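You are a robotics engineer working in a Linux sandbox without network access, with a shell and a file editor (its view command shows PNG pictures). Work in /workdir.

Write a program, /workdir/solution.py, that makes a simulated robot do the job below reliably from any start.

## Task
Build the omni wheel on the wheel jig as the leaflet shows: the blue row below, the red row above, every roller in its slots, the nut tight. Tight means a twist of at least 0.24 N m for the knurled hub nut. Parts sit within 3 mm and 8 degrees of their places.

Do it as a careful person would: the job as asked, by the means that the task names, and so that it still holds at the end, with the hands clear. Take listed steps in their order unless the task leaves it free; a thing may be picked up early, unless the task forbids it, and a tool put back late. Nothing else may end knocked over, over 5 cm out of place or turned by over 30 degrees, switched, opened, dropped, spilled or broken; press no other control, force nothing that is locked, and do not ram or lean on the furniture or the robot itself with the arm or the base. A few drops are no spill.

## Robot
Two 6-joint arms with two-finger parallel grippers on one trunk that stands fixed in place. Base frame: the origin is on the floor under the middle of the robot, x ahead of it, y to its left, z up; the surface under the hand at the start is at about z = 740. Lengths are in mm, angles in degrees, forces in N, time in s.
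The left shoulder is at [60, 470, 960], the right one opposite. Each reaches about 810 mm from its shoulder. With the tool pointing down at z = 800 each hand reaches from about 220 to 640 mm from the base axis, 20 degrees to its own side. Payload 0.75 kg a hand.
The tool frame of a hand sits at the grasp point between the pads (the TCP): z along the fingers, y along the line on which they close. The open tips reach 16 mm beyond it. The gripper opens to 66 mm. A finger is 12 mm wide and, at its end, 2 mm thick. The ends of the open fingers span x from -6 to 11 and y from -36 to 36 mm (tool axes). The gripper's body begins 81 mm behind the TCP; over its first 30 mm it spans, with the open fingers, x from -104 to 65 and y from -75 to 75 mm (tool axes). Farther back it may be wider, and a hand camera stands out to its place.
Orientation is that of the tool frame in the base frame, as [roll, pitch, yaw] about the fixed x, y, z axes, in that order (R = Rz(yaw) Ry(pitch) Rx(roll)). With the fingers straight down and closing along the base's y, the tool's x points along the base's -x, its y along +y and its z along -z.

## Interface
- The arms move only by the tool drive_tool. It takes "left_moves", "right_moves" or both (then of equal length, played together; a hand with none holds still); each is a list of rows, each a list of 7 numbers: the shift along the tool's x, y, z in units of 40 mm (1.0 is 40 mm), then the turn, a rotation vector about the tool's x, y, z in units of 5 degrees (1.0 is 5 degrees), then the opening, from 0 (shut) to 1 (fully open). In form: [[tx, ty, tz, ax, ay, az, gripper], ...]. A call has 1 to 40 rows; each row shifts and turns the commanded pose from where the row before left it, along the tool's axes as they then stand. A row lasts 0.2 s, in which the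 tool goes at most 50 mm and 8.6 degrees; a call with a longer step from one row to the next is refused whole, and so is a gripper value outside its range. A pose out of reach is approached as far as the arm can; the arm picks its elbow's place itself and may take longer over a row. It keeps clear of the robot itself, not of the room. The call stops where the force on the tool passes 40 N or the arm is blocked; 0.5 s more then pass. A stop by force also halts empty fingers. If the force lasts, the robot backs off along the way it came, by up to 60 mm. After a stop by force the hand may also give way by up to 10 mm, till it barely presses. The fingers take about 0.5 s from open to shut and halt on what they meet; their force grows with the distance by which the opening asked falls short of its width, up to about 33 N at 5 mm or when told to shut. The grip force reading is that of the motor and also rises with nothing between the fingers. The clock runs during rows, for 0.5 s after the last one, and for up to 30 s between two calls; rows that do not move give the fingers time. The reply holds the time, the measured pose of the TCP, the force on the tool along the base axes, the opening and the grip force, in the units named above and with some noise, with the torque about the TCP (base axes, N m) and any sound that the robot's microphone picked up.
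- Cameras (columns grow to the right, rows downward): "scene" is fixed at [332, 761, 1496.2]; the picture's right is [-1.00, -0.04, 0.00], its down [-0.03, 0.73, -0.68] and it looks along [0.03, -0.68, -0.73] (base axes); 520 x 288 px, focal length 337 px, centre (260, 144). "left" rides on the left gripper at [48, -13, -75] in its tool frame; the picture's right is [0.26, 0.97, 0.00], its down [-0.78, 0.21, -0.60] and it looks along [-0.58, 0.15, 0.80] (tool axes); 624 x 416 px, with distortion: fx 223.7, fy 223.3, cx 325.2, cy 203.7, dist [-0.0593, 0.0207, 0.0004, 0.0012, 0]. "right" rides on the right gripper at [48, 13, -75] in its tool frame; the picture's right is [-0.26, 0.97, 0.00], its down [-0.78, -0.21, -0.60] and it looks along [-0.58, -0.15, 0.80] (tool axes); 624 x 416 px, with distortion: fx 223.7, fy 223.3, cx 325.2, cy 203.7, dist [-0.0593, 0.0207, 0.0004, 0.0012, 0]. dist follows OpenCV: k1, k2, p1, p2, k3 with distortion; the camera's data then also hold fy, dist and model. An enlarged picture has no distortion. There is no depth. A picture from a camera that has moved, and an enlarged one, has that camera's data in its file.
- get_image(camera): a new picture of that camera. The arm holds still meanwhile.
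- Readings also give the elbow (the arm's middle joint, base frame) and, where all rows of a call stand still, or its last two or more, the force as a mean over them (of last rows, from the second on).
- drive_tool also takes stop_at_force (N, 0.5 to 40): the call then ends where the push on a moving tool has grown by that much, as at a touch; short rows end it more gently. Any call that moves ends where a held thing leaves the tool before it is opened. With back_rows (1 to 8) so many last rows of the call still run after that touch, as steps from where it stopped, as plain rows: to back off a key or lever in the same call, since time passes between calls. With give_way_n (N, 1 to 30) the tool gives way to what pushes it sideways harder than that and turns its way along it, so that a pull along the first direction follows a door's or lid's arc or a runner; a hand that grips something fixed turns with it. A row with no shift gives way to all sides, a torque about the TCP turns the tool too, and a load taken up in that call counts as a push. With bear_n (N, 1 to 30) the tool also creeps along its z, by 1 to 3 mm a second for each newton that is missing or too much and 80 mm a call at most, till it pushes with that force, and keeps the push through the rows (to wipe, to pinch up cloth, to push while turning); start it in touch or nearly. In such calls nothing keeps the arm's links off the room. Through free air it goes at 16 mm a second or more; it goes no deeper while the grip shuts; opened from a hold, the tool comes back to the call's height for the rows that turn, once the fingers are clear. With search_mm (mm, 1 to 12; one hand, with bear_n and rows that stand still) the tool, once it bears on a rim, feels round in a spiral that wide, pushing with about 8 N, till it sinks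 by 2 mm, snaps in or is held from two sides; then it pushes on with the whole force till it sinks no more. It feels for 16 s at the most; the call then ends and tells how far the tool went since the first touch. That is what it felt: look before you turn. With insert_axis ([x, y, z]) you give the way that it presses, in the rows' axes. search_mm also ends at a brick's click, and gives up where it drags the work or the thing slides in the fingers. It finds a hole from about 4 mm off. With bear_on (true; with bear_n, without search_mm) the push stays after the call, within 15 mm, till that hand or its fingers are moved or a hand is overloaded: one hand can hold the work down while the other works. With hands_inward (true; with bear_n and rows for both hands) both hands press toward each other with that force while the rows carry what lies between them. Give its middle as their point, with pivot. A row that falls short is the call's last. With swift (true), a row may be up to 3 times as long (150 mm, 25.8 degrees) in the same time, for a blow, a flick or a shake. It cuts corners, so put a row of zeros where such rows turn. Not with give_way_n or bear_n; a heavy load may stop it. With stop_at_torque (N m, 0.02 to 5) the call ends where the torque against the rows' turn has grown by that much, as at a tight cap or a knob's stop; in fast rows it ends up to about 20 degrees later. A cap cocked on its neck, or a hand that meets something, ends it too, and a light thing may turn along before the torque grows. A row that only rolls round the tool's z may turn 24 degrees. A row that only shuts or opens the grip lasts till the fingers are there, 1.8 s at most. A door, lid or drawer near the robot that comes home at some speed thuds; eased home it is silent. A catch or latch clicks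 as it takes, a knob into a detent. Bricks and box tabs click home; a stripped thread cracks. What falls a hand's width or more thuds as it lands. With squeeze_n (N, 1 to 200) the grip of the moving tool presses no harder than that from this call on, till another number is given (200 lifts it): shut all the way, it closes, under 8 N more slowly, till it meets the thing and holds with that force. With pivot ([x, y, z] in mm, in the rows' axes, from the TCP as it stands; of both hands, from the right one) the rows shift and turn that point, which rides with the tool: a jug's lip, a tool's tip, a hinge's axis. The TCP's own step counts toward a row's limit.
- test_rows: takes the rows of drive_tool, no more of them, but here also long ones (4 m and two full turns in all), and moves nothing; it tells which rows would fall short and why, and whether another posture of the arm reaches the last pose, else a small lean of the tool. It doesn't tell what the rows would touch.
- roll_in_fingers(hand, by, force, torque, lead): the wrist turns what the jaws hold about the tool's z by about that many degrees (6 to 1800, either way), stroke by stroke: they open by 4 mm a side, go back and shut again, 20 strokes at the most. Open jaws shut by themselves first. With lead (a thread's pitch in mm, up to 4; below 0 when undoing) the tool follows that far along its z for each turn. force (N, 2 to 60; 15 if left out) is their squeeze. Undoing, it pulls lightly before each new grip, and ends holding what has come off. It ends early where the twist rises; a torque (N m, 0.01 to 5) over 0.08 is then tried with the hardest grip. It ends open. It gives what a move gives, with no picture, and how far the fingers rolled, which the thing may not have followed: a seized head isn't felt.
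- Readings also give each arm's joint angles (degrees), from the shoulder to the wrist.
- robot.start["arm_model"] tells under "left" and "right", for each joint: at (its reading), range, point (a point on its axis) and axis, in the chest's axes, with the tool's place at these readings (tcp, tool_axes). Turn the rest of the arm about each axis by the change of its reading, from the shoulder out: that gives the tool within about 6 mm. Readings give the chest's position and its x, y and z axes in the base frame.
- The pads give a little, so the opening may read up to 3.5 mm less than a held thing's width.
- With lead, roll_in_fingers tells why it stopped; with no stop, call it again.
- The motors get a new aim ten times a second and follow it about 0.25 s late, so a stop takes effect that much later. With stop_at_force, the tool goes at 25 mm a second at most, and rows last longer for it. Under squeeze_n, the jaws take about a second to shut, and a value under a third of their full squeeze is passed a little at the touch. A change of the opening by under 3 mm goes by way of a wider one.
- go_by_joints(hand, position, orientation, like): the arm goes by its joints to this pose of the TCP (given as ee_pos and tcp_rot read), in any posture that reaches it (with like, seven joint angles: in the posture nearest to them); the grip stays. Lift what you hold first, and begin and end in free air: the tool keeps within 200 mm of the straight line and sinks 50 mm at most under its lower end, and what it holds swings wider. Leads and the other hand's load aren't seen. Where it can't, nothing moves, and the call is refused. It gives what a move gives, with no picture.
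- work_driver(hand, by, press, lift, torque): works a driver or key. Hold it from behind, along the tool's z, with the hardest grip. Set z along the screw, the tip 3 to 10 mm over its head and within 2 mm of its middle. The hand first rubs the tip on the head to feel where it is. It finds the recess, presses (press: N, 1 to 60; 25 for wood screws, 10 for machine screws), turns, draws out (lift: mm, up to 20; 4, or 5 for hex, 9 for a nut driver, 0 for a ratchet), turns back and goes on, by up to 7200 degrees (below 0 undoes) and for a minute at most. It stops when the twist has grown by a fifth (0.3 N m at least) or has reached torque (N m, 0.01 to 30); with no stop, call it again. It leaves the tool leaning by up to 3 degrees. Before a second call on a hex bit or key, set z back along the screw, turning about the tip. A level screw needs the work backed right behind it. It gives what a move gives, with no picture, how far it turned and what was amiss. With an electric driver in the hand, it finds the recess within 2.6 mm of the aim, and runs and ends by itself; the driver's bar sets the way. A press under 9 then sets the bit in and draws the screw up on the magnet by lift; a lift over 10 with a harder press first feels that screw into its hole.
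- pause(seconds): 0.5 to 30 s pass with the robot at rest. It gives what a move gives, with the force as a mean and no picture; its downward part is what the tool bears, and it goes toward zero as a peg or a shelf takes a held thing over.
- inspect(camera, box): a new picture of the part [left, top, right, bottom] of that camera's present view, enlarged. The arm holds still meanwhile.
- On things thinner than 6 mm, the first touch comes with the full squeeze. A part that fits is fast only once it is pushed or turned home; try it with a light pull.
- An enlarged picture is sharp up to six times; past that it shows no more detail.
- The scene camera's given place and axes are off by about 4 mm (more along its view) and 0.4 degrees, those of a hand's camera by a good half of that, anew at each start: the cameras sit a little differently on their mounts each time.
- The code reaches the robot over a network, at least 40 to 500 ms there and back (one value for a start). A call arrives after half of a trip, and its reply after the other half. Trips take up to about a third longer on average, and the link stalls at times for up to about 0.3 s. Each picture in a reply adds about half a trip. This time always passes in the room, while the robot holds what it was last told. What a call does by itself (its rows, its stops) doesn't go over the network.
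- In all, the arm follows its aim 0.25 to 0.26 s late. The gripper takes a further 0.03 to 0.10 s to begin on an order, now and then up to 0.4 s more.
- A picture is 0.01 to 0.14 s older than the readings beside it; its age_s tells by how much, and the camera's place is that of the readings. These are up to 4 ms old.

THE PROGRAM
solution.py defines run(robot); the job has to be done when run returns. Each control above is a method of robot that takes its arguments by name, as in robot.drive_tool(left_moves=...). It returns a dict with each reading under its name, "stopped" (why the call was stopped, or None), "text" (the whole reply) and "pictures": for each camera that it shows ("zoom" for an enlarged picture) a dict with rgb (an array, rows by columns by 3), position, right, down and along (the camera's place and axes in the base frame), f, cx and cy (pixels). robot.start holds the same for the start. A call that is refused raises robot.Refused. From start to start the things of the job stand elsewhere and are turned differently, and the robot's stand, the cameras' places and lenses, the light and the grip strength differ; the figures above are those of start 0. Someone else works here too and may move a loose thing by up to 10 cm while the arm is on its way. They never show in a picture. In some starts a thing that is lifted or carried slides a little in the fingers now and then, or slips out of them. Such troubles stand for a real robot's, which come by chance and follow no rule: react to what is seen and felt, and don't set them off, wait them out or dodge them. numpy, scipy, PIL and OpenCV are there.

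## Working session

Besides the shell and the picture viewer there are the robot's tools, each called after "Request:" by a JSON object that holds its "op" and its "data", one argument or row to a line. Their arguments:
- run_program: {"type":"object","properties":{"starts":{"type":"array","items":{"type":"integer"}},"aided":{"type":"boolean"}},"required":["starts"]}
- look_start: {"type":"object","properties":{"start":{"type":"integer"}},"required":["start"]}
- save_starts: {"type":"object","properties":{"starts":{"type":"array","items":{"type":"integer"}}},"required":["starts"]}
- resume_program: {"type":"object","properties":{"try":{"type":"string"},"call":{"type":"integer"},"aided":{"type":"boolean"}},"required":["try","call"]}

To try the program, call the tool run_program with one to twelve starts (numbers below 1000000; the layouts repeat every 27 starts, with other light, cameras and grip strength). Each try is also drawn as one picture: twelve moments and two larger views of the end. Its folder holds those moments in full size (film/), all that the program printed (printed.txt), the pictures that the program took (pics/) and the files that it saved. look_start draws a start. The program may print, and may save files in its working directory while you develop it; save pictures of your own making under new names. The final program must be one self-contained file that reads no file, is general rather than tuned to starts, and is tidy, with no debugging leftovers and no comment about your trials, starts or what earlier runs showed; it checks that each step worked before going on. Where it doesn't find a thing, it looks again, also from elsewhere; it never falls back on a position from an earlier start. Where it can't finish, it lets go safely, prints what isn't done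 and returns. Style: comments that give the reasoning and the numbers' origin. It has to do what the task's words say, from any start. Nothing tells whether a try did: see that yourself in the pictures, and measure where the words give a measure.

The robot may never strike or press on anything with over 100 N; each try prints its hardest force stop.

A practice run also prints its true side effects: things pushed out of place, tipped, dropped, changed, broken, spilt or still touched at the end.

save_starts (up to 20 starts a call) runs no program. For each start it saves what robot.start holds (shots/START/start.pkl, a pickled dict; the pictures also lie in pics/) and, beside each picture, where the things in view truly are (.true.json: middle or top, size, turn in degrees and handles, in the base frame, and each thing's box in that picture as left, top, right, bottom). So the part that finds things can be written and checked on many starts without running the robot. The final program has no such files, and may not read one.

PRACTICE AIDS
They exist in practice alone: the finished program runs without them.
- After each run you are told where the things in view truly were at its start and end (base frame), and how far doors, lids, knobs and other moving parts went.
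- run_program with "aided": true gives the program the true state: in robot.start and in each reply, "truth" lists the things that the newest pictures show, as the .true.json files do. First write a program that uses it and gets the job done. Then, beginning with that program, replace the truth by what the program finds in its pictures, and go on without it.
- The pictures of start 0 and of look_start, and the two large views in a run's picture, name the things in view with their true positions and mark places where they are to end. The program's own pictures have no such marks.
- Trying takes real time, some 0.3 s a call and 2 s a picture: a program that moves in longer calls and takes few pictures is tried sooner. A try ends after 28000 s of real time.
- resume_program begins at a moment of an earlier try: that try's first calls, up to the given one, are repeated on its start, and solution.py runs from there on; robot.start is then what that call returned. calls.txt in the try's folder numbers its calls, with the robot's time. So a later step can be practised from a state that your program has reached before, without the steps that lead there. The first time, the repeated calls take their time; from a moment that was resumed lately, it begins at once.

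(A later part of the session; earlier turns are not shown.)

Request:
{"op": "run_program", "data": {
  "starts": [4,6,7,10,11,12,13,14,15,16]
}}

```text
start 4: the program ran to its end; ended at 2980 s after 1528 calls; force stops 0; side effects: none; picture: runs/024_start4/film.png
truly, at the start (base frame, mm): hexagon hub middle [362.0, 180.0, 776.0], turned 96.0 degrees; blue slotted disc middle [446.0, 76.0, 758.0], turned -84.0 degrees; blue cover disc middle [414.0, 292.0, 748.0], turned 176.0 degrees; rubber roller middle [293.0, -204.0, 751.0], turned -134.0 degrees; rubber roller middle [586.0, -47.0, 751.0], turned 54.0 degrees; rubber roller middle [691.0, -399.0, 751.0], turned -91.0 degrees; rubber roller middle [572.0, -406.0, 751.0], turned -155.0 degrees; rubber roller middle [404.0, -240.0, 759.0], turned -71.0 degrees; rubber roller middle [406.0, -51.0, 751.0], turned 162.0 degrees; red slotted disc middle [572.0, 73.0, 758.0], turned -73.0 degrees; red cover disc middle [596.0, 260.0, 754.0], turned 161.0 degrees; rubber roller middle [473.0, -93.0, 761.0], turned -123.0 degrees; rubber roller middle [471.0, -156.0, 759.0], turned 148.0 degrees; rubber roller middle [408.0, -4.0, 751.0], turned -91.0 degrees; rubber roller middle [658.0, -231.0, 751.0], turned 2.0 degrees; rubber roller middle [684.0, -342.0, 751.0], turned -26.0 degrees
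truly, at the end (base frame, mm): hexagon hub middle [510.0, -55.0, 804.0], turned -33.0 degrees; blue slotted disc middle [510.0, -55.0, 783.0], turned -153.0 degrees; blue cover disc middle [510.0, -55.0, 795.0], turned 87.0 degrees; rubber roller middle [549.0, -58.0, 810.0], turned -3.0 degrees; rubber roller middle [545.0, -37.0, 785.0], turned -154.0 degrees; rubber roller middle [542.0, -77.0, 785.0], turned -33.0 degrees; rubber roller middle [494.0, -20.0, 810.0], turned -63.0 degrees; rubber roller middle [509.0, -94.0, 785.0], turned 87.0 degrees; rubber roller middle [532.0, -23.0, 810.0], turned 56.0 degrees; red slotted disc middle [510.0, -55.0, 808.0], turned -123.0 degrees; red cover disc middle [510.0, -55.0, 820.0], turned 56.0 degrees; rubber roller middle [476.0, -73.0, 785.0], turned 26.0 degrees; rubber roller middle [478.0, -33.0, 785.0], turned -34.0 degrees; rubber roller middle [490.0, -88.0, 810.0], turned 57.0 degrees; rubber roller middle [529.0, -90.0, 810.0], turned 117.0 degrees; rubber roller middle [471.0, -53.0, 810.0], turned -3.0 degrees
Looking again: the roller is not in its seat.
Looking again: stopped in row 6 (left hand): the held thing left the tool; the commanded pose is now the measured one.
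Looking again: the left hand does not follow.
While backing off: the left arm fell short.
The wheel is built; the nut took a twist of 0.45 N m.

start 6: the program ran to its end; ended at 4331 s after 2079 calls; force stops 1, the hardest at 40 N; side effects: hub nut is still touched; picture: runs/024_start6/film.png
truly, at the start (base frame, mm): hexagon hub middle [396.0, 37.0, 776.0], turned 125.0 degrees; blue slotted disc middle [406.0, 132.0, 758.0], turned -80.0 degrees; blue cover disc middle [370.0, 326.0, 751.0], turned -142.0 degrees; rubber roller middle [532.0, -324.0, 751.0], turned 179.0 degrees; rubber roller middle [291.0, -263.0, 751.0], turned -61.0 degrees; rubber roller middle [490.0, -114.0, 759.0], turned -136.0 degrees; rubber roller middle [420.0, -241.0, 759.0], turned 148.0 degrees; rubber roller middle [283.0, 109.0, 751.0], turned 150.0 degrees; rubber roller middle [311.0, -156.0, 751.0], turned -37.0 degrees; red slotted disc middle [532.0, 136.0, 758.0], turned -69.0 degrees; red cover disc middle [562.0, 310.0, 755.0], turned 13.0 degrees; rubber roller middle [485.0, -68.0, 754.0], turned 179.0 degrees; rubber roller middle [633.0, -311.0, 751.0], turned 48.0 degrees; rubber roller middle [462.0, 40.0, 761.0], turned -101.0 degrees; rubber roller middle [489.0, -334.0, 751.0], turned 171.0 degrees; rubber roller middle [551.0, -190.0, 759.0], turned -99.0 degrees
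truly, at the end (base frame, mm): hexagon hub middle [510.0, -5.0, 804.0], turned 147.0 degrees; blue slotted disc middle [510.0, -5.0, 783.0], turned 26.0 degrees; blue cover disc middle [510.0, -5.0, 796.0], turned 86.0 degrees; rubber roller middle [512.0, 33.0, 786.0], turned -94.0 degrees; rubber roller middle [488.0, -38.0, 810.0], turned -125.0 degrees; rubber roller middle [548.0, -9.0, 811.0], turned -7.0 degrees; rubber roller middle [475.0, -23.0, 785.0], turned 26.0 degrees; rubber roller middle [478.0, 16.0, 786.0], turned 145.0 degrees; rubber roller middle [544.0, 12.0, 786.0], turned 25.0 degrees; red slotted disc middle [510.0, -5.0, 808.0], turned -125.0 degrees; red cover disc middle [510.0, -5.0, 821.0], turned 175.0 degrees; rubber roller middle [494.0, 30.0, 811.0], turned -65.0 degrees; rubber roller middle [526.0, -41.0, 810.0], turned 115.0 degrees; rubber roller middle [542.0, -26.0, 786.0], turned 146.0 degrees; rubber roller middle [507.0, -44.0, 785.0], turned 86.0 degrees; rubber roller middle [532.0, 26.0, 811.0], turned -125.0 degrees
Looking again: the roller has shifted in the fingers.
Looking again: the roller is not in its seat.
Looking again: the roller has shifted in the fingers.
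Looking again: the roller has shifted in the fingers.
Looking again: the roller is not in its seat.
Looking again: the roller is not in its seat.
Looking again: stopped in row 12 (left hand): the force on the tool passed its limit at 40 N (the readings are from after the stop); the commanded pose is now the measured one.
Watchdog('watchdog 2080 3607')

start 7: the program ran to its end; ended at 2833 s after 1379 calls; force stops 0; side effects: none; picture: runs/024_start7/film.png
truly, at the start (base frame, mm): hexagon hub middle [350.0, 124.0, 776.0], turned -68.0 degrees; blue slotted disc middle [467.0, 232.0, 758.0], turned -82.0 degrees; blue cover disc middle [438.0, 438.0, 748.0], turned -126.0 degrees; rubber roller middle [354.0, -64.0, 751.0], turned 63.0 degrees; rubber roller middle [566.0, -163.0, 759.0], turned -163.0 degrees; rubber roller middle [419.0, -261.0, 751.0], turned -130.0 degrees; rubber roller middle [660.0, 88.0, 751.0], turned -20.0 degrees; rubber roller middle [362.0, -131.0, 751.0], turned -13.0 degrees; rubber roller middle [345.0, -193.0, 751.0], turned 142.0 degrees; red slotted disc middle [593.0, 232.0, 758.0], turned -71.0 degrees; red cover disc middle [593.0, 358.0, 760.0], turned -66.0 degrees; rubber roller middle [576.0, -257.0, 751.0], turned 111.0 degrees; rubber roller middle [530.0, -106.0, 759.0], turned 99.0 degrees; rubber roller middle [517.0, 141.0, 761.0], turned -63.0 degrees; rubber roller middle [642.0, -191.0, 753.0], turned -78.0 degrees; rubber roller middle [500.0, -15.0, 759.0], turned 90.0 degrees
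truly, at the end (base frame, mm): hexagon hub middle [560.0, 95.0, 804.0], turned 87.0 degrees; blue slotted disc middle [560.0, 95.0, 783.0], turned 28.0 degrees; blue cover disc middle [560.0, 95.0, 795.0], turned -92.0 degrees; rubber roller middle [577.0, 60.0, 810.0], turned 118.0 degrees; rubber roller middle [539.0, 62.0, 810.0], turned -122.0 degrees; rubber roller middle [528.0, 116.0, 785.0], turned 148.0 degrees; rubber roller middle [562.0, 134.0, 785.0], turned -92.0 degrees; rubber roller middle [581.0, 127.0, 810.0], turned -122.0 degrees; red slotted disc middle [560.0, 95.0, 808.0], turned -62.0 degrees; red cover disc middle [560.0, 95.0, 820.0], turned -62.0 degrees; rubber roller middle [599.0, 93.0, 810.0], turned -2.0 degrees; rubber roller middle [521.0, 95.0, 810.0], turned -3.0 degrees; rubber roller middle [559.0, 56.0, 785.0], turned 88.0 degrees; rubber roller middle [541.0, 129.0, 810.0], turned 118.0 degrees; rubber roller middle [595.0, 113.0, 785.0], turned 28.0 degrees; rubber roller middle [526.0, 77.0, 785.0], turned -152.0 degrees
The wheel is built; the nut took a twist of 0.43 N m.

start 10: the program ran to its end; ended at 4197 s after 2026 calls; force stops 0; side effects: none; picture: runs/024_start10/film.png
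truly, at the start (base frame, mm): hexagon hub middle [337.0, 35.0, 776.0], turned 85.0 degrees; blue slotted disc middle [417.0, 282.0, 758.0], turned -82.0 degrees; blue cover disc middle [386.0, 444.0, 755.0], turned 135.0 degrees; rubber roller middle [550.0, 168.0, 761.0], turned 118.0 degrees; rubber roller middle [467.0, 187.0, 761.0], turned 54.0 degrees; rubber roller middle [614.0, 18.0, 751.0], turned 84.0 degrees; rubber roller middle [393.0, 84.0, 751.0], turned -100.0 degrees; rubber roller middle [679.0, -179.0, 751.0], turned 179.0 degrees; rubber roller middle [556.0, -104.0, 759.0], turned -132.0 degrees; red slotted disc middle [543.0, 282.0, 758.0], turned -71.0 degrees; red cover disc middle [627.0, 425.0, 748.0], turned -90.0 degrees; rubber roller middle [455.0, -30.0, 759.0], turned 65.0 degrees; rubber roller middle [615.0, 175.0, 751.0], turned -109.0 degrees; rubber roller middle [325.0, -90.0, 751.0], turned 93.0 degrees; rubber roller middle [515.0, 100.0, 761.0], turned 0.0 degrees; rubber roller middle [554.0, -202.0, 751.0], turned 131.0 degrees
truly, at the end (base frame, mm): hexagon hub middle [510.0, 146.0, 807.0], turned 15.0 degrees; blue slotted disc middle [507.0, 143.0, 787.0], turned -165.0 degrees; blue cover disc middle [509.0, 145.0, 799.0], turned -104.0 degrees; rubber roller middle [471.0, 134.0, 797.0], turned -167.0 degrees; rubber roller middle [693.0, 191.0, 753.0], turned 111.0 degrees; rubber roller middle [500.0, 106.0, 798.0], turned 77.0 degrees; rubber roller middle [518.0, 180.0, 781.0], turned -102.0 degrees; rubber roller middle [642.0, 174.0, 751.0], turned 24.0 degrees; rubber roller middle [556.0, -104.0, 759.0], turned -132.0 degrees; red slotted disc middle [511.0, 147.0, 811.0], turned 167.0 degrees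; red cover disc middle [627.0, 425.0, 748.0], turned -90.0 degrees; rubber roller middle [524.0, 112.0, 819.0], turned 164.0 degrees; rubber roller middle [549.0, 140.0, 810.0], turned 170.0 degrees; rubber roller middle [536.0, 117.0, 790.0], turned -30.0 degrees; rubber roller middle [480.0, 171.0, 788.0], turned -179.0 degrees; rubber roller middle [554.0, -202.0, 751.0], turned 131.0 degrees
Looking again: the hub is not where it was.
Looking again: the roller is not in its seat.
Looking again: the roller is not in its seat.
Looking again: the roller is not in its seat.
Looking again: the roller is not in its seat.
Looking again: the roller is not in its seat.
Looking again: the roller is not in its seat.
Watchdog('watchdog 2027 3617')

start 11: the program ran to its end; ended at 4060 s after 1683 calls; force stops 0; side effects: none; picture: runs/024_start11/film.png
truly, at the start (base frame, mm): hexagon hub middle [290.0, 32.0, 776.0], turned -132.0 degrees; blue slotted disc middle [422.0, 169.0, 758.0], turned -80.0 degrees; blue cover disc middle [370.0, 359.0, 751.0], turned -155.0 degrees; rubber roller middle [286.0, -48.0, 751.0], turned -2.0 degrees; rubber roller middle [651.0, -234.0, 751.0], turned -177.0 degrees; rubber roller middle [468.0, -182.0, 759.0], turned -26.0 degrees; rubber roller middle [469.0, 61.0, 761.0], turned -76.0 degrees; rubber roller middle [330.0, -154.0, 751.0], turned -9.0 degrees; rubber roller middle [461.0, -66.0, 759.0], turned -72.0 degrees; red slotted disc middle [548.0, 174.0, 758.0], turned -69.0 degrees; red cover disc middle [529.0, 370.0, 751.0], turned -38.0 degrees; rubber roller middle [479.0, -295.0, 751.0], turned 6.0 degrees; rubber roller middle [599.0, 81.0, 751.0], turned 64.0 degrees; rubber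 roller middle [543.0, -311.0, 751.0], turned -120.0 degrees; rubber roller middle [375.0, -103.0, 751.0], turned -12.0 degrees; rubber roller middle [612.0, -43.0, 751.0], turned 90.0 degrees
truly, at the end (base frame, mm): hexagon hub middle [510.0, 45.0, 804.0], turned 150.0 degrees; blue slotted disc middle [510.0, 45.0, 783.0], turned 149.0 degrees; blue cover disc middle [510.0, 45.0, 795.0], turned 29.0 degrees; rubber roller middle [544.0, 25.0, 785.0], turned -31.0 degrees; rubber roller middle [631.0, 30.0, 751.0], turned 25.0 degrees; red slotted disc middle [510.0, 45.0, 808.0], turned -59.0 degrees; red cover disc middle [529.0, 370.0, 751.0], turned -38.0 degrees; rubber roller middle [510.0, 6.0, 785.0], turned 89.0 degrees; brass hub washer middle [373.0, 30.0, 756.0], turned -101.0 degrees; knurled hub nut middle [428.0, -287.0, 746.0], turned 168.0 degrees; omni wheel leaflet middle [788.0, 121.0, 873.0], turned -84.0 degrees; disc board middle [483.0, 234.0, 749.0], turned -88.0 degrees; washer stand middle [373.0, 30.0, 749.0], turned -101.0 degrees; roller board middle [490.0, -150.0, 745.0], turned -90.0 degrees; gold riser middle [360.0, -375.0, 748.0], turned -4.0 degrees; white mailer left front ear middle [315.0, -561.0, 741.0], turned to -0.0 degrees (shut 90.0, open 0.0)
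truly, parts that move: white mailer left front ear turns from 90 (shut) to 0 (open) degrees: -0 at the start, -0 to -0 on the way, -0 at the end
Looking again: the roller is not in its seat.
Looking again: no hand can get at the roller.
Looking again: no hand can get at the roller.
Looking again: no hand can get at the roller.
Looking again: no hand can get at the roller.
Looking again: no hand can get at the roller.
Looking again: no hand can get at the roller.
Looking again: no hand can get at the roller.
Looking again: no hand can get at the roller.
Looking again: no hand can get at the roller.
Looking again: no hand can get at the roller.
Looking again: the roller is not in its seat.
Looking again: no hand can get at the roller.
Watchdog('watchdog 1684 3601')

start 12: the program ran to its end; ended at 2965 s after 1464 calls; force stops 0; side effects: none; picture: runs/024_start12/film.png
truly, at the start (base frame, mm): hexagon hub middle [314.0, 180.0, 776.0], turned -139.0 degrees; blue slotted disc middle [442.0, 169.0, 758.0], turned -76.0 degrees; blue cover disc middle [357.0, 360.0, 748.0], turned -161.0 degrees; rubber roller middle [391.0, 63.0, 751.0], turned 124.0 degrees; rubber roller middle [418.0, 62.0, 751.0], turned 176.0 degrees; rubber roller middle [543.0, -122.0, 759.0], turned 51.0 degrees; rubber roller middle [603.0, 54.0, 751.0], turned -107.0 degrees; rubber roller middle [294.0, -304.0, 751.0], turned -88.0 degrees; rubber roller middle [321.0, -105.0, 751.0], turned -157.0 degrees; red slotted disc middle [567.0, 183.0, 758.0], turned -65.0 degrees; red cover disc middle [597.0, 384.0, 748.0], turned -25.0 degrees; rubber roller middle [620.0, -278.0, 751.0], turned -170.0 degrees; rubber roller middle [404.0, -313.0, 751.0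], turned 81.0 degrees; rubber roller middle [466.0, -300.0, 751.0], turned -102.0 degrees; rubber roller middle [310.0, -195.0, 751.0], turned 112.0 degrees; rubber roller middle [469.0, -152.0, 759.0], turned 118.0 degrees
truly, at the end (base frame, mm): hexagon hub middle [510.0, 45.0, 804.0], turned -93.0 degrees; blue slotted disc middle [510.0, 45.0, 783.0], turned 148.0 degrees; blue cover disc middle [510.0, 45.0, 795.0], turned -92.0 degrees; rubber roller middle [544.0, 63.0, 785.0], turned 28.0 degrees; rubber roller middle [543.0, 25.0, 785.0], turned 147.0 degrees; rubber roller middle [527.0, 10.0, 810.0], turned -63.0 degrees; rubber roller middle [509.0, 6.0, 785.0], turned -92.0 degrees; rubber roller middle [489.0, 13.0, 810.0], turned -122.0 degrees; rubber roller middle [477.0, 65.0, 785.0], turned -32.0 degrees; red slotted disc middle [510.0, 45.0, 808.0], turned -63.0 degrees; red cover disc middle [510.0, 45.0, 820.0], turned -3.0 degrees; rubber roller middle [549.0, 43.0, 810.0], turned -3.0 degrees; rubber roller middle [532.0, 77.0, 810.0], turned 57.0 degrees; rubber roller middle [471.0, 46.0, 810.0], turned -3.0 degrees; rubber roller middle [512.0, 84.0, 785.0], turned 88.0 degrees; rubber roller middle [476.0, 26.0, 785.0], turned -153.0 degrees
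Looking again: the roller has shifted in the fingers.
Looking again: the roller has shifted in the fingers.
Looking again: the roller has shifted in the fingers.
The wheel is built; the nut took a twist of 0.39 N m.

start 13: the program ran to its end; ended at 3027 s after 1413 calls; force stops 0; side effects: none; picture: runs/024_start13/film.png
truly, at the start (base frame, mm): hexagon hub middle [300.0, 244.0, 776.0], turned 80.0 degrees; blue slotted disc middle [417.0, 182.0, 758.0], turned -82.0 degrees; blue cover disc middle [405.0, 374.0, 751.0], turned 64.0 degrees; rubber roller middle [509.0, -60.0, 759.0], turned -120.0 degrees; rubber roller middle [289.0, 54.0, 751.0], turned 93.0 degrees; rubber roller middle [643.0, 53.0, 751.0], turned 83.0 degrees; rubber roller middle [590.0, -293.0, 751.0], turned 49.0 degrees; rubber roller middle [305.0, 152.0, 751.0], turned -110.0 degrees; rubber roller middle [471.0, -282.0, 751.0], turned 176.0 degrees; red slotted disc middle [543.0, 182.0, 758.0], turned -71.0 degrees; red cover disc middle [560.0, 396.0, 748.0], turned -94.0 degrees; rubber roller middle [321.0, -151.0, 751.0], turned -95.0 degrees; rubber roller middle [557.0, -156.0, 759.0], turned -90.0 degrees; rubber roller middle [421.0, -18.0, 751.0], turned 78.0 degrees; rubber roller middle [405.0, 81.0, 751.0], turned 120.0 degrees; rubber roller middle [592.0, -222.0, 753.0], turned 71.0 degrees
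truly, at the end (base frame, mm): hexagon hub middle [510.0, 45.0, 804.0], turned 147.0 degrees; blue slotted disc middle [510.0, 45.0, 783.0], turned -34.0 degrees; blue cover disc middle [510.0, 45.0, 795.0], turned -93.0 degrees; rubber roller middle [471.0, 47.0, 810.0], turned -4.0 degrees; rubber roller middle [492.0, 80.0, 810.0], turned -64.0 degrees; rubber roller middle [512.0, 84.0, 785.0], turned -94.0 degrees; rubber roller middle [545.0, 62.0, 785.0], turned -153.0 degrees; rubber roller middle [477.0, 66.0, 785.0], turned -34.0 degrees; rubber roller middle [506.0, 7.0, 785.0], turned 86.0 degrees; red slotted disc middle [510.0, 46.0, 808.0], turned -64.0 degrees; red cover disc middle [510.0, 45.0, 820.0], turned 117.0 degrees; rubber roller middle [475.0, 29.0, 785.0], turned 26.0 degrees; rubber roller middle [488.0, 14.0, 810.0], turned 57.0 degrees; rubber roller middle [532.0, 78.0, 810.0], turned -124.0 degrees; rubber roller middle [542.0, 23.0, 785.0], turned 146.0 degrees; rubber roller middle [528.0, 11.0, 810.0], turned 116.0 degrees
Looking again: the roller has shifted in the fingers.
Looking again: the roller has shifted in the fingers.
Looking again: the roller has shifted in the fingers.
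The wheel is built; the nut took a twist of 0.41 N m.

start 14: the program ran to its end; ended at 2494 s after 1213 calls; force stops 0; side effects: none; picture: runs/024_start14/film.png
truly, at the start (base frame, mm): hexagon hub middle [347.0, 226.0, 776.0], turned -80.0 degrees; blue slotted disc middle [405.0, 319.0, 758.0], turned -78.0 degrees; blue cover disc middle [374.0, 478.0, 756.0], turned -53.0 degrees; rubber roller middle [326.0, -130.0, 751.0], turned -39.0 degrees; rubber roller middle [420.0, -51.0, 759.0], turned 39.0 degrees; rubber roller middle [639.0, 49.0, 751.0], turned -124.0 degrees; rubber roller middle [629.0, -42.0, 751.0], turned -167.0 degrees; rubber roller middle [301.0, 289.0, 751.0], turned 158.0 degrees; rubber roller middle [327.0, 28.0, 751.0], turned -33.0 degrees; red slotted disc middle [531.0, 328.0, 758.0], turned -67.0 degrees; red cover disc middle [515.0, 526.0, 751.0], turned 3.0 degrees; rubber roller middle [470.0, 50.0, 759.0], turned 88.0 degrees; rubber roller middle [397.0, -156.0, 751.0], turned 130.0 degrees; rubber roller middle [465.0, 109.0, 751.0], turned -85.0 degrees; rubber roller middle [432.0, 235.0, 751.0], turned 96.0 degrees; rubber roller middle [581.0, -132.0, 751.0], turned -45.0 degrees
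truly, at the end (base frame, mm): hexagon hub middle [510.0, 195.0, 804.0], turned 148.0 degrees; blue slotted disc middle [510.0, 195.0, 783.0], turned -32.0 degrees; blue cover disc middle [510.0, 195.0, 795.0], turned -152.0 degrees; rubber roller middle [489.0, 162.0, 810.0], turned -123.0 degrees; rubber roller middle [471.0, 197.0, 810.0], turned -3.0 degrees; rubber roller middle [528.0, 161.0, 810.0], turned 117.0 degrees; rubber roller middle [475.0, 178.0, 785.0], turned 28.0 degrees; rubber roller middle [510.0, 234.0, 785.0], turned 88.0 degrees; red slotted disc middle [510.0, 195.0, 808.0], turned -3.0 degrees; red cover disc middle [510.0, 195.0, 820.0], turned 57.0 degrees; rubber roller middle [508.0, 157.0, 785.0], turned -93.0 degrees; rubber roller middle [492.0, 230.0, 810.0], turned 117.0 degrees; rubber roller middle [477.0, 216.0, 785.0], turned 148.0 degrees; rubber roller middle [544.0, 213.0, 785.0], turned 28.0 degrees; rubber roller middle [548.0, 194.0, 810.0], turned -3.0 degrees; rubber roller middle [530.0, 228.0, 810.0], turned 58.0 degrees
Looking again: the roller is not in its seat.
The wheel is built; the nut took a twist of 0.42 N m.

start 15: the program ran to its end; ended at 2210 s after 1205 calls; force stops 0; side effects: none; picture: runs/024_start15/film.png
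truly, at the start (base frame, mm): hexagon hub middle [353.0, 166.0, 776.0], turned -47.0 degrees; blue slotted disc middle [417.0, 282.0, 758.0], turned -82.0 degrees; blue cover disc middle [372.0, 467.0, 751.0], turned -127.0 degrees; rubber roller middle [359.0, -24.0, 751.0], turned 52.0 degrees; rubber roller middle [297.0, 285.0, 751.0], turned -50.0 degrees; rubber roller middle [287.0, -51.0, 751.0], turned 125.0 degrees; rubber roller middle [562.0, 9.0, 759.0], turned 100.0 degrees; rubber roller middle [622.0, -77.0, 751.0], turned 173.0 degrees; rubber roller middle [616.0, 118.0, 751.0], turned -167.0 degrees; red slotted disc middle [543.0, 282.0, 758.0], turned -71.0 degrees; red cover disc middle [631.0, 438.0, 748.0], turned -155.0 degrees; rubber roller middle [381.0, -153.0, 751.0], turned 6.0 degrees; rubber roller middle [292.0, -105.0, 751.0], turned -54.0 degrees; rubber roller middle [582.0, -200.0, 751.0], turned 120.0 degrees; rubber roller middle [308.0, 50.0, 751.0], turned 13.0 degrees; rubber roller middle [411.0, 171.0, 751.0], turned -8.0 degrees
truly, at the end (base frame, mm): hexagon hub middle [510.0, 145.0, 804.0], turned 148.0 degrees; blue slotted disc middle [510.0, 145.0, 783.0], turned -93.0 degrees; blue cover disc middle [510.0, 145.0, 795.0], turned 87.0 degrees; rubber roller middle [507.0, 106.0, 785.0], turned 87.0 degrees; rubber roller middle [532.0, 178.0, 810.0], turned -123.0 degrees; rubber roller middle [471.0, 148.0, 810.0], turned 177.0 degrees; rubber roller middle [528.0, 111.0, 810.0], turned 117.0 degrees; rubber roller middle [512.0, 184.0, 785.0], turned 87.0 degrees; red slotted disc middle [510.0, 145.0, 808.0], turned -63.0 degrees; red cover disc middle [510.0, 145.0, 820.0], turned -123.0 degrees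; rubber roller middle [489.0, 112.0, 810.0], turned -123.0 degrees; rubber roller middle [493.0, 180.0, 810.0], turned -63.0 degrees; rubber roller middle [549.0, 144.0, 810.0], turned 177.0 degrees; rubber roller middle [478.0, 167.0, 785.0], turned 147.0 degrees; rubber roller middle [475.0, 128.0, 785.0], turned 27.0 degrees; rubber roller middle [545.0, 162.0, 785.0], turned -153.0 degrees
Looking again: stopped in row 11 (left hand): the held thing left the tool; the commanded pose is now the measured one.
The wheel is built; the nut took a twist of 0.36 N m.

start 16: the program ran to its end; ended at 2191 s after 1232 calls; force stops 0; side effects: none; picture: runs/024_start16/film.png
truly, at the start (base frame, mm): hexagon hub middle [386.0, 233.0, 776.0], turned 144.0 degrees; blue slotted disc middle [364.0, 404.0, 758.0], turned -103.0 degrees; blue cover disc middle [452.0, 543.0, 755.0], turned 88.0 degrees; rubber roller middle [517.0, -163.0, 751.0], turned -143.0 degrees; rubber roller middle [319.0, 34.0, 751.0], turned 73.0 degrees; rubber roller middle [600.0, 145.0, 751.0], turned 21.0 degrees; rubber roller middle [367.0, -131.0, 751.0], turned 120.0 degrees; rubber roller middle [651.0, -167.0, 751.0], turned -122.0 degrees; rubber roller middle [287.0, 134.0, 751.0], turned -17.0 degrees; red slotted disc middle [482.0, 360.0, 758.0], turned -92.0 degrees; red cover disc middle [595.0, 490.0, 751.0], turned 23.0 degrees; rubber roller middle [602.0, 218.0, 751.0], turned 169.0 degrees; rubber roller middle [447.0, 259.0, 751.0], turned 33.0 degrees; rubber roller middle [292.0, 262.0, 751.0], turned -36.0 degrees; rubber roller middle [558.0, 129.0, 751.0], turned 174.0 degrees; rubber roller middle [615.0, 34.0, 759.0], turned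 61.0 degrees
truly, at the end (base frame, mm): hexagon hub middle [510.0, 195.0, 804.0], turned -33.0 degrees; blue slotted disc middle [510.0, 195.0, 783.0], turned -93.0 degrees; blue cover disc middle [510.0, 195.0, 795.0], turned -93.0 degrees; rubber roller middle [531.0, 227.0, 810.0], turned 57.0 degrees; rubber roller middle [513.0, 234.0, 785.0], turned 87.0 degrees; rubber roller middle [545.0, 212.0, 785.0], turned -153.0 degrees; rubber roller middle [493.0, 230.0, 810.0], turned 117.0 degrees; rubber roller middle [549.0, 193.0, 810.0], turned -3.0 degrees; rubber roller middle [478.0, 217.0, 785.0], turned -33.0 degrees; red slotted disc middle [510.0, 195.0, 808.0], turned -3.0 degrees; red cover disc middle [510.0, 195.0, 820.0], turned 117.0 degrees; rubber roller middle [471.0, 198.0, 810.0], turned -3.0 degrees; rubber roller middle [476.0, 176.0, 785.0], turned -153.0 degrees; rubber roller middle [490.0, 162.0, 810.0], turned 57.0 degrees; rubber roller middle [529.0, 161.0, 810.0], turned 117.0 degrees; brass hub washer middle [510.0, 195.0, 830.0], turned -81.0 degrees
Looking again: the roller is not where it was.
The wheel is built; the nut took a twist of 0.38 N m.
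```

```bash
cd /workdir; ls; ls runs | tail -30; wc -l parts/*; cat build.sh
```

```text
build.sh
dev
mont.py
parts
pics
runs
shots
solution.py
start0
015_start0
015_start14
016_start0
016_start14
016_start4
016_start8
017_start0
018_start4
019_start4
020_start4
021_start4
022_start4
023_start0
023_start1
023_start17
023_start2
023_start3
023_start5
023_start8
023_start9
024_start10
024_start11
024_start12
024_start13
024_start14
024_start15
024_start16
024_start4
024_start6
024_start7
   73 parts/1_geometry.py
  109 parts/2_shapes.py
  263 parts/3_arm.py
  434 parts/4_vision.py
  255 parts/5_plan.py
  564 parts/6_job.py
 1698 total
#!/bin/bash
# build.sh [extra file] : parts -> dev/lib.py ; parts (+extra) -> solution.py
cd /workdir; cat parts/*.py > dev/lib.py; cat parts/*.py $1 > solution.py
```

```bash
cd /workdir; cat parts/1_geometry.py parts/2_shapes.py
```

```text
"""Builds the omni wheel on its jig."""
import itertools

import cv2
import numpy as np
from scipy.linalg import block_diag
from scipy.spatial import ConvexHull
from scipy.spatial.transform import Rotation

cv2.setNumThreads(1)

TABLE = 740.0
UP = np.array([0.0, 0.0, 1.0])
DICE = np.random.default_rng(0)
inv = np.linalg.inv
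norm = np.linalg.norm


# ------------------------------------------------------------------ geometry
# A pose is a 4 x 4 matrix. Lengths are in mm and angles in degrees.

def turn(axis, angle):
    """Turn about x, y or z (0, 1, 2); an array of angles gives an array of poses."""
    c, s = np.cos(np.radians(angle)), np.sin(np.radians(angle))
    pose = np.zeros(np.shape(angle) + (4, 4)) + np.eye(4)
    i, j = (axis + 1) % 3, (axis + 2) % 3
    pose[..., i, i], pose[..., i, j], pose[..., j, i], pose[..., j, j] = c, -s, s, c
    return pose


def rx(angle):
    return turn(0, angle)


def ry(angle):
    return turn(1, angle)


def rz(angle):
    return turn(2, angle)


def shift(x=0.0, y=0.0, z=0.0):
    pose = np.eye(4)
    pose[:3, 3] = x, y, z
    return pose


def apply(pose, points):
    """Points of a body, or of an array of bodies, in the frame that the pose is given in."""
    moved = np.asarray(points, float) @ np.swapaxes(pose[..., :3, :3], -1, -2)
    return moved + (pose[:3, 3] if pose.ndim == 2 else pose[..., None, :3, 3])


def nudge(pose, step):
    """The pose shifted by step[:3] and turned about its own origin by the vector step[3:]."""
    new = shift(*(pose[:3, 3] + step[:3]))
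    new[:3, :3] = cv2.Rodrigues(np.radians(step[3:]))[0] @ pose[:3, :3]
    return new


def between(a, b):
    """The step that nudges pose a to pose b."""
    spin = Rotation.from_matrix(b[:3, :3] @ a[:3, :3].T).as_rotvec(degrees=True)
    return np.r_[b[:3, 3] - a[:3, 3], spin]


def unit(vectors):
    return vectors / (norm(vectors, axis=-1, keepdims=True) + 1e-12)


def heading(vector):
    return np.degrees(np.arctan2(vector[..., 1], vector[..., 0]))


# -------------------------------------------------------------------- shapes

class Shape:
    """A union of convex solids, each given by its corners; rims are outlines of holes in top faces."""

    def __init__(self, solids, rims=()):
        planes, self.first, edges = [], [], []
        for corners in solids:
            hull = ConvexHull(corners)
            self.first.append(len(planes))
            planes += list(np.unique(hull.equations.round(4), axis=0))
            normals = hull.equations[:, :3]
            for (i, k), j in np.ndenumerate(hull.neighbors):
                if i < j and normals[i] @ normals[j] < 0.99999:
                    edges.append([*corners[np.delete(hull.simplices[i], k)], normals[i], normals[j]])
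        sharp = [n1 @ n2 < 0.6 for _, _, n1, n2 in edges]
        for rim in rims:
            edges += [[a, b, UP, UP] for a, b in zip(rim, np.roll(rim, 1, 0))]
        self.sharp = np.r_[sharp, np.ones(len(edges) - len(sharp), bool)]
        self.solids, self.planes, self.edges = solids, np.array(planes), np.array(edges)
        self.corners = np.concatenate(solids)
        self.middle = (self.corners.min(0) + self.corners.max(0)) / 2
        self.radius = norm(self.corners - self.middle, axis=1).max()

    def gap(self, points):
        """A lower bound of the points' distance from the shape; below 0 inside it."""
        heights = points @ self.planes[:, :3].T + self.planes[:, 3]
        return np.maximum.reduceat(heights, self.first, axis=1).min(1)

    def hit(self, eye, rays):
        """How many times its own length each ray runs till it meets the shape (inf: never)."""
        slope = rays @ self.planes[:, :3].T + 1e-12
        run = -(self.planes[:, :3] @ eye + self.planes[:, 3]) / slope
        enter = np.maximum.reduceat(np.where(slope < 0, run, -np.inf), self.first, axis=1)
        leave = np.minimum.reduceat(np.where(slope > 0, run, np.inf), self.first, axis=1)
        return np.where((enter < leave) & (leave > 0), enter, np.inf).min(1)

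    def outline(self, eye, count):
        """Points on the edges that an eye sees, and their outward normals across the line of sight."""
        a, b, n1, n2 = self.edges.transpose(1, 0, 2)
        front1, front2 = ((eye - a) * n1).sum(1) > 0, ((eye - a) * n2).sum(1) > 0
        used = np.flatnonzero((front1 != front2) | (front1 & self.sharp))
        lengths = norm(b - a, axis=1)[used]
        at = np.interp((np.arange(count) + 0.5) / count, np.r_[0, np.cumsum(lengths)] / lengths.sum(),
                       np.arange(len(used) + 1))
        i = used[at.astype(int)]
        points, out = a[i] + (b - a)[i] * (at % 1)[:, None], unit(n1[i] + n2[i])
        normals = unit(np.cross((b - a)[i], points - eye))
        normals *= np.where((normals * out).sum(1) < 0, -1, 1)[:, None]
        seen = self.hit(eye, points + 0.15 * np.where((front1 != front2)[i, None], normals, out) - eye) > 1
        return points[seen], normals[seen]


def box(xs, ys, zs):
    return np.array(list(itertools.product(xs, ys, zs)), float)


def rings(*levels, sides=24):
    """The corners of a round body, from (radius, z) pairs."""
    return np.concatenate([apply(rz(np.arange(sides) * 360 / sides), [[r, 0, z]])[:, 0] for r, z in levels])


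def hexagons(*levels, by=0):
    """The corners of a six-sided body with a flat toward x, from (width across flats, z) pairs."""
    return apply(rz(30 + by), rings(*[(width / 3 ** 0.5, z) for width, z in levels], sides=6))


def star(thick):
    """A disc's plate: a six-sided core and six arms out to 48 mm, with a roller's pocket toward x."""
    arc = apply(rz(np.linspace(16.5, 43.5, 4)), [[48, 0, 0]])[:, 0]
    arm = np.r_[arc, [[26, 13.65, 0]], apply(rz(60), [[26, -13.65, 0]])]
    arm = np.r_[arm, arm + thick * UP]
    return [hexagons((54, 0), (54, thick))] + [apply(rz(60 * k), arm) for k in range(6)]


# The sizes were measured in enlarged pictures. A frame lies in the middle of the thing's foot;
# a roller's lies in its centre, with x along the pins. The red discs' holes are turned by 30 degrees.
POSTS = box((-63, 63), (-63, 63), (0,))
SHAPES = {
    "jig": Shape([box((-52, 52), (-52, 52), (0, 10)), rings((26, 5), (26, 34), sides=36)],
                 [hexagons((40, 34), by=30)]),
    "socket": Shape([hexagons((40, 33.9), (40, 34), by=30)]),
    "tray": Shape([box((-90, 90), (-96, 96), (0, 8))]),
    "board": Shape([box((-90, 90), (-90, 90), (0, 5))]
                   + [rings((r, 1), (r, top)) + post for post in POSTS for r, top in ((19, 13), (9, 21))]),
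    "stand": Shape([rings((28, 0), (28, 5)), rings((12, 1), (12, 14)), rings((7, 1), (7, 18))]),
    "hub": Shape([hexagons((35.7, 0), (35.7, 9)), hexagons((22, 1), (22, 56.3), (17.5, 59)),
                  rings((7, 50), (7, 65)), rings((7.9, 63), (7.9, 70.7), (6.7, 72))],
                 [rings((4, 72)), rings((6.7, 72))]),
    "blue disc": Shape(star(10), [hexagons((22.8, 10))]),
    "red disc": Shape(star(10), [hexagons((22.8, 10), by=30)]),
    "blue cover": Shape(star(4.8) + [rings((19, 1), (19, 15))], [hexagons((22.6, 15))]),
    "red cover": Shape(star(4.8) + [rings((19, 1), (19, 15))], [hexagons((22.6, 15), by=30)]),
    "washer": Shape([rings((18, 0), (18, 4), sides=36)], [rings((8.9, 4))]),
    "nut": Shape([rings((16.7, 0), (16.7, 12.3), sides=36)], [rings((8.9, 12.3))]),
    "roller": Shape([apply(ry(90), rings((9, -11.8), (10.5, -6), (11.1, 0), (10.5, 6), (9, 11.8), sides=20)),
                     apply(ry(90), rings((2, -17.3), (2, 17.3), sides=10))]),
}
FIXTURES = ("jig", "tray", "board", "stand")

# A finger's cross-sections from the tip back: z, x from and to, y from and to beyond the opening.
FINGER = np.array([(16.5, -2.5, 8, 0, 1.5), (-30, -19, 25, 4, 26), (-48, -27, 35, 5, 29), (-72, -24, 38, 5, 29)])


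def finger(side, width, sections):
    corners = np.concatenate([box((x0, x1), (y0, y1), (z,)) for z, x0, x1, y0, y1 in sections])
    return (corners + [0, width / 2, 0]) * [1, side, 1]
```

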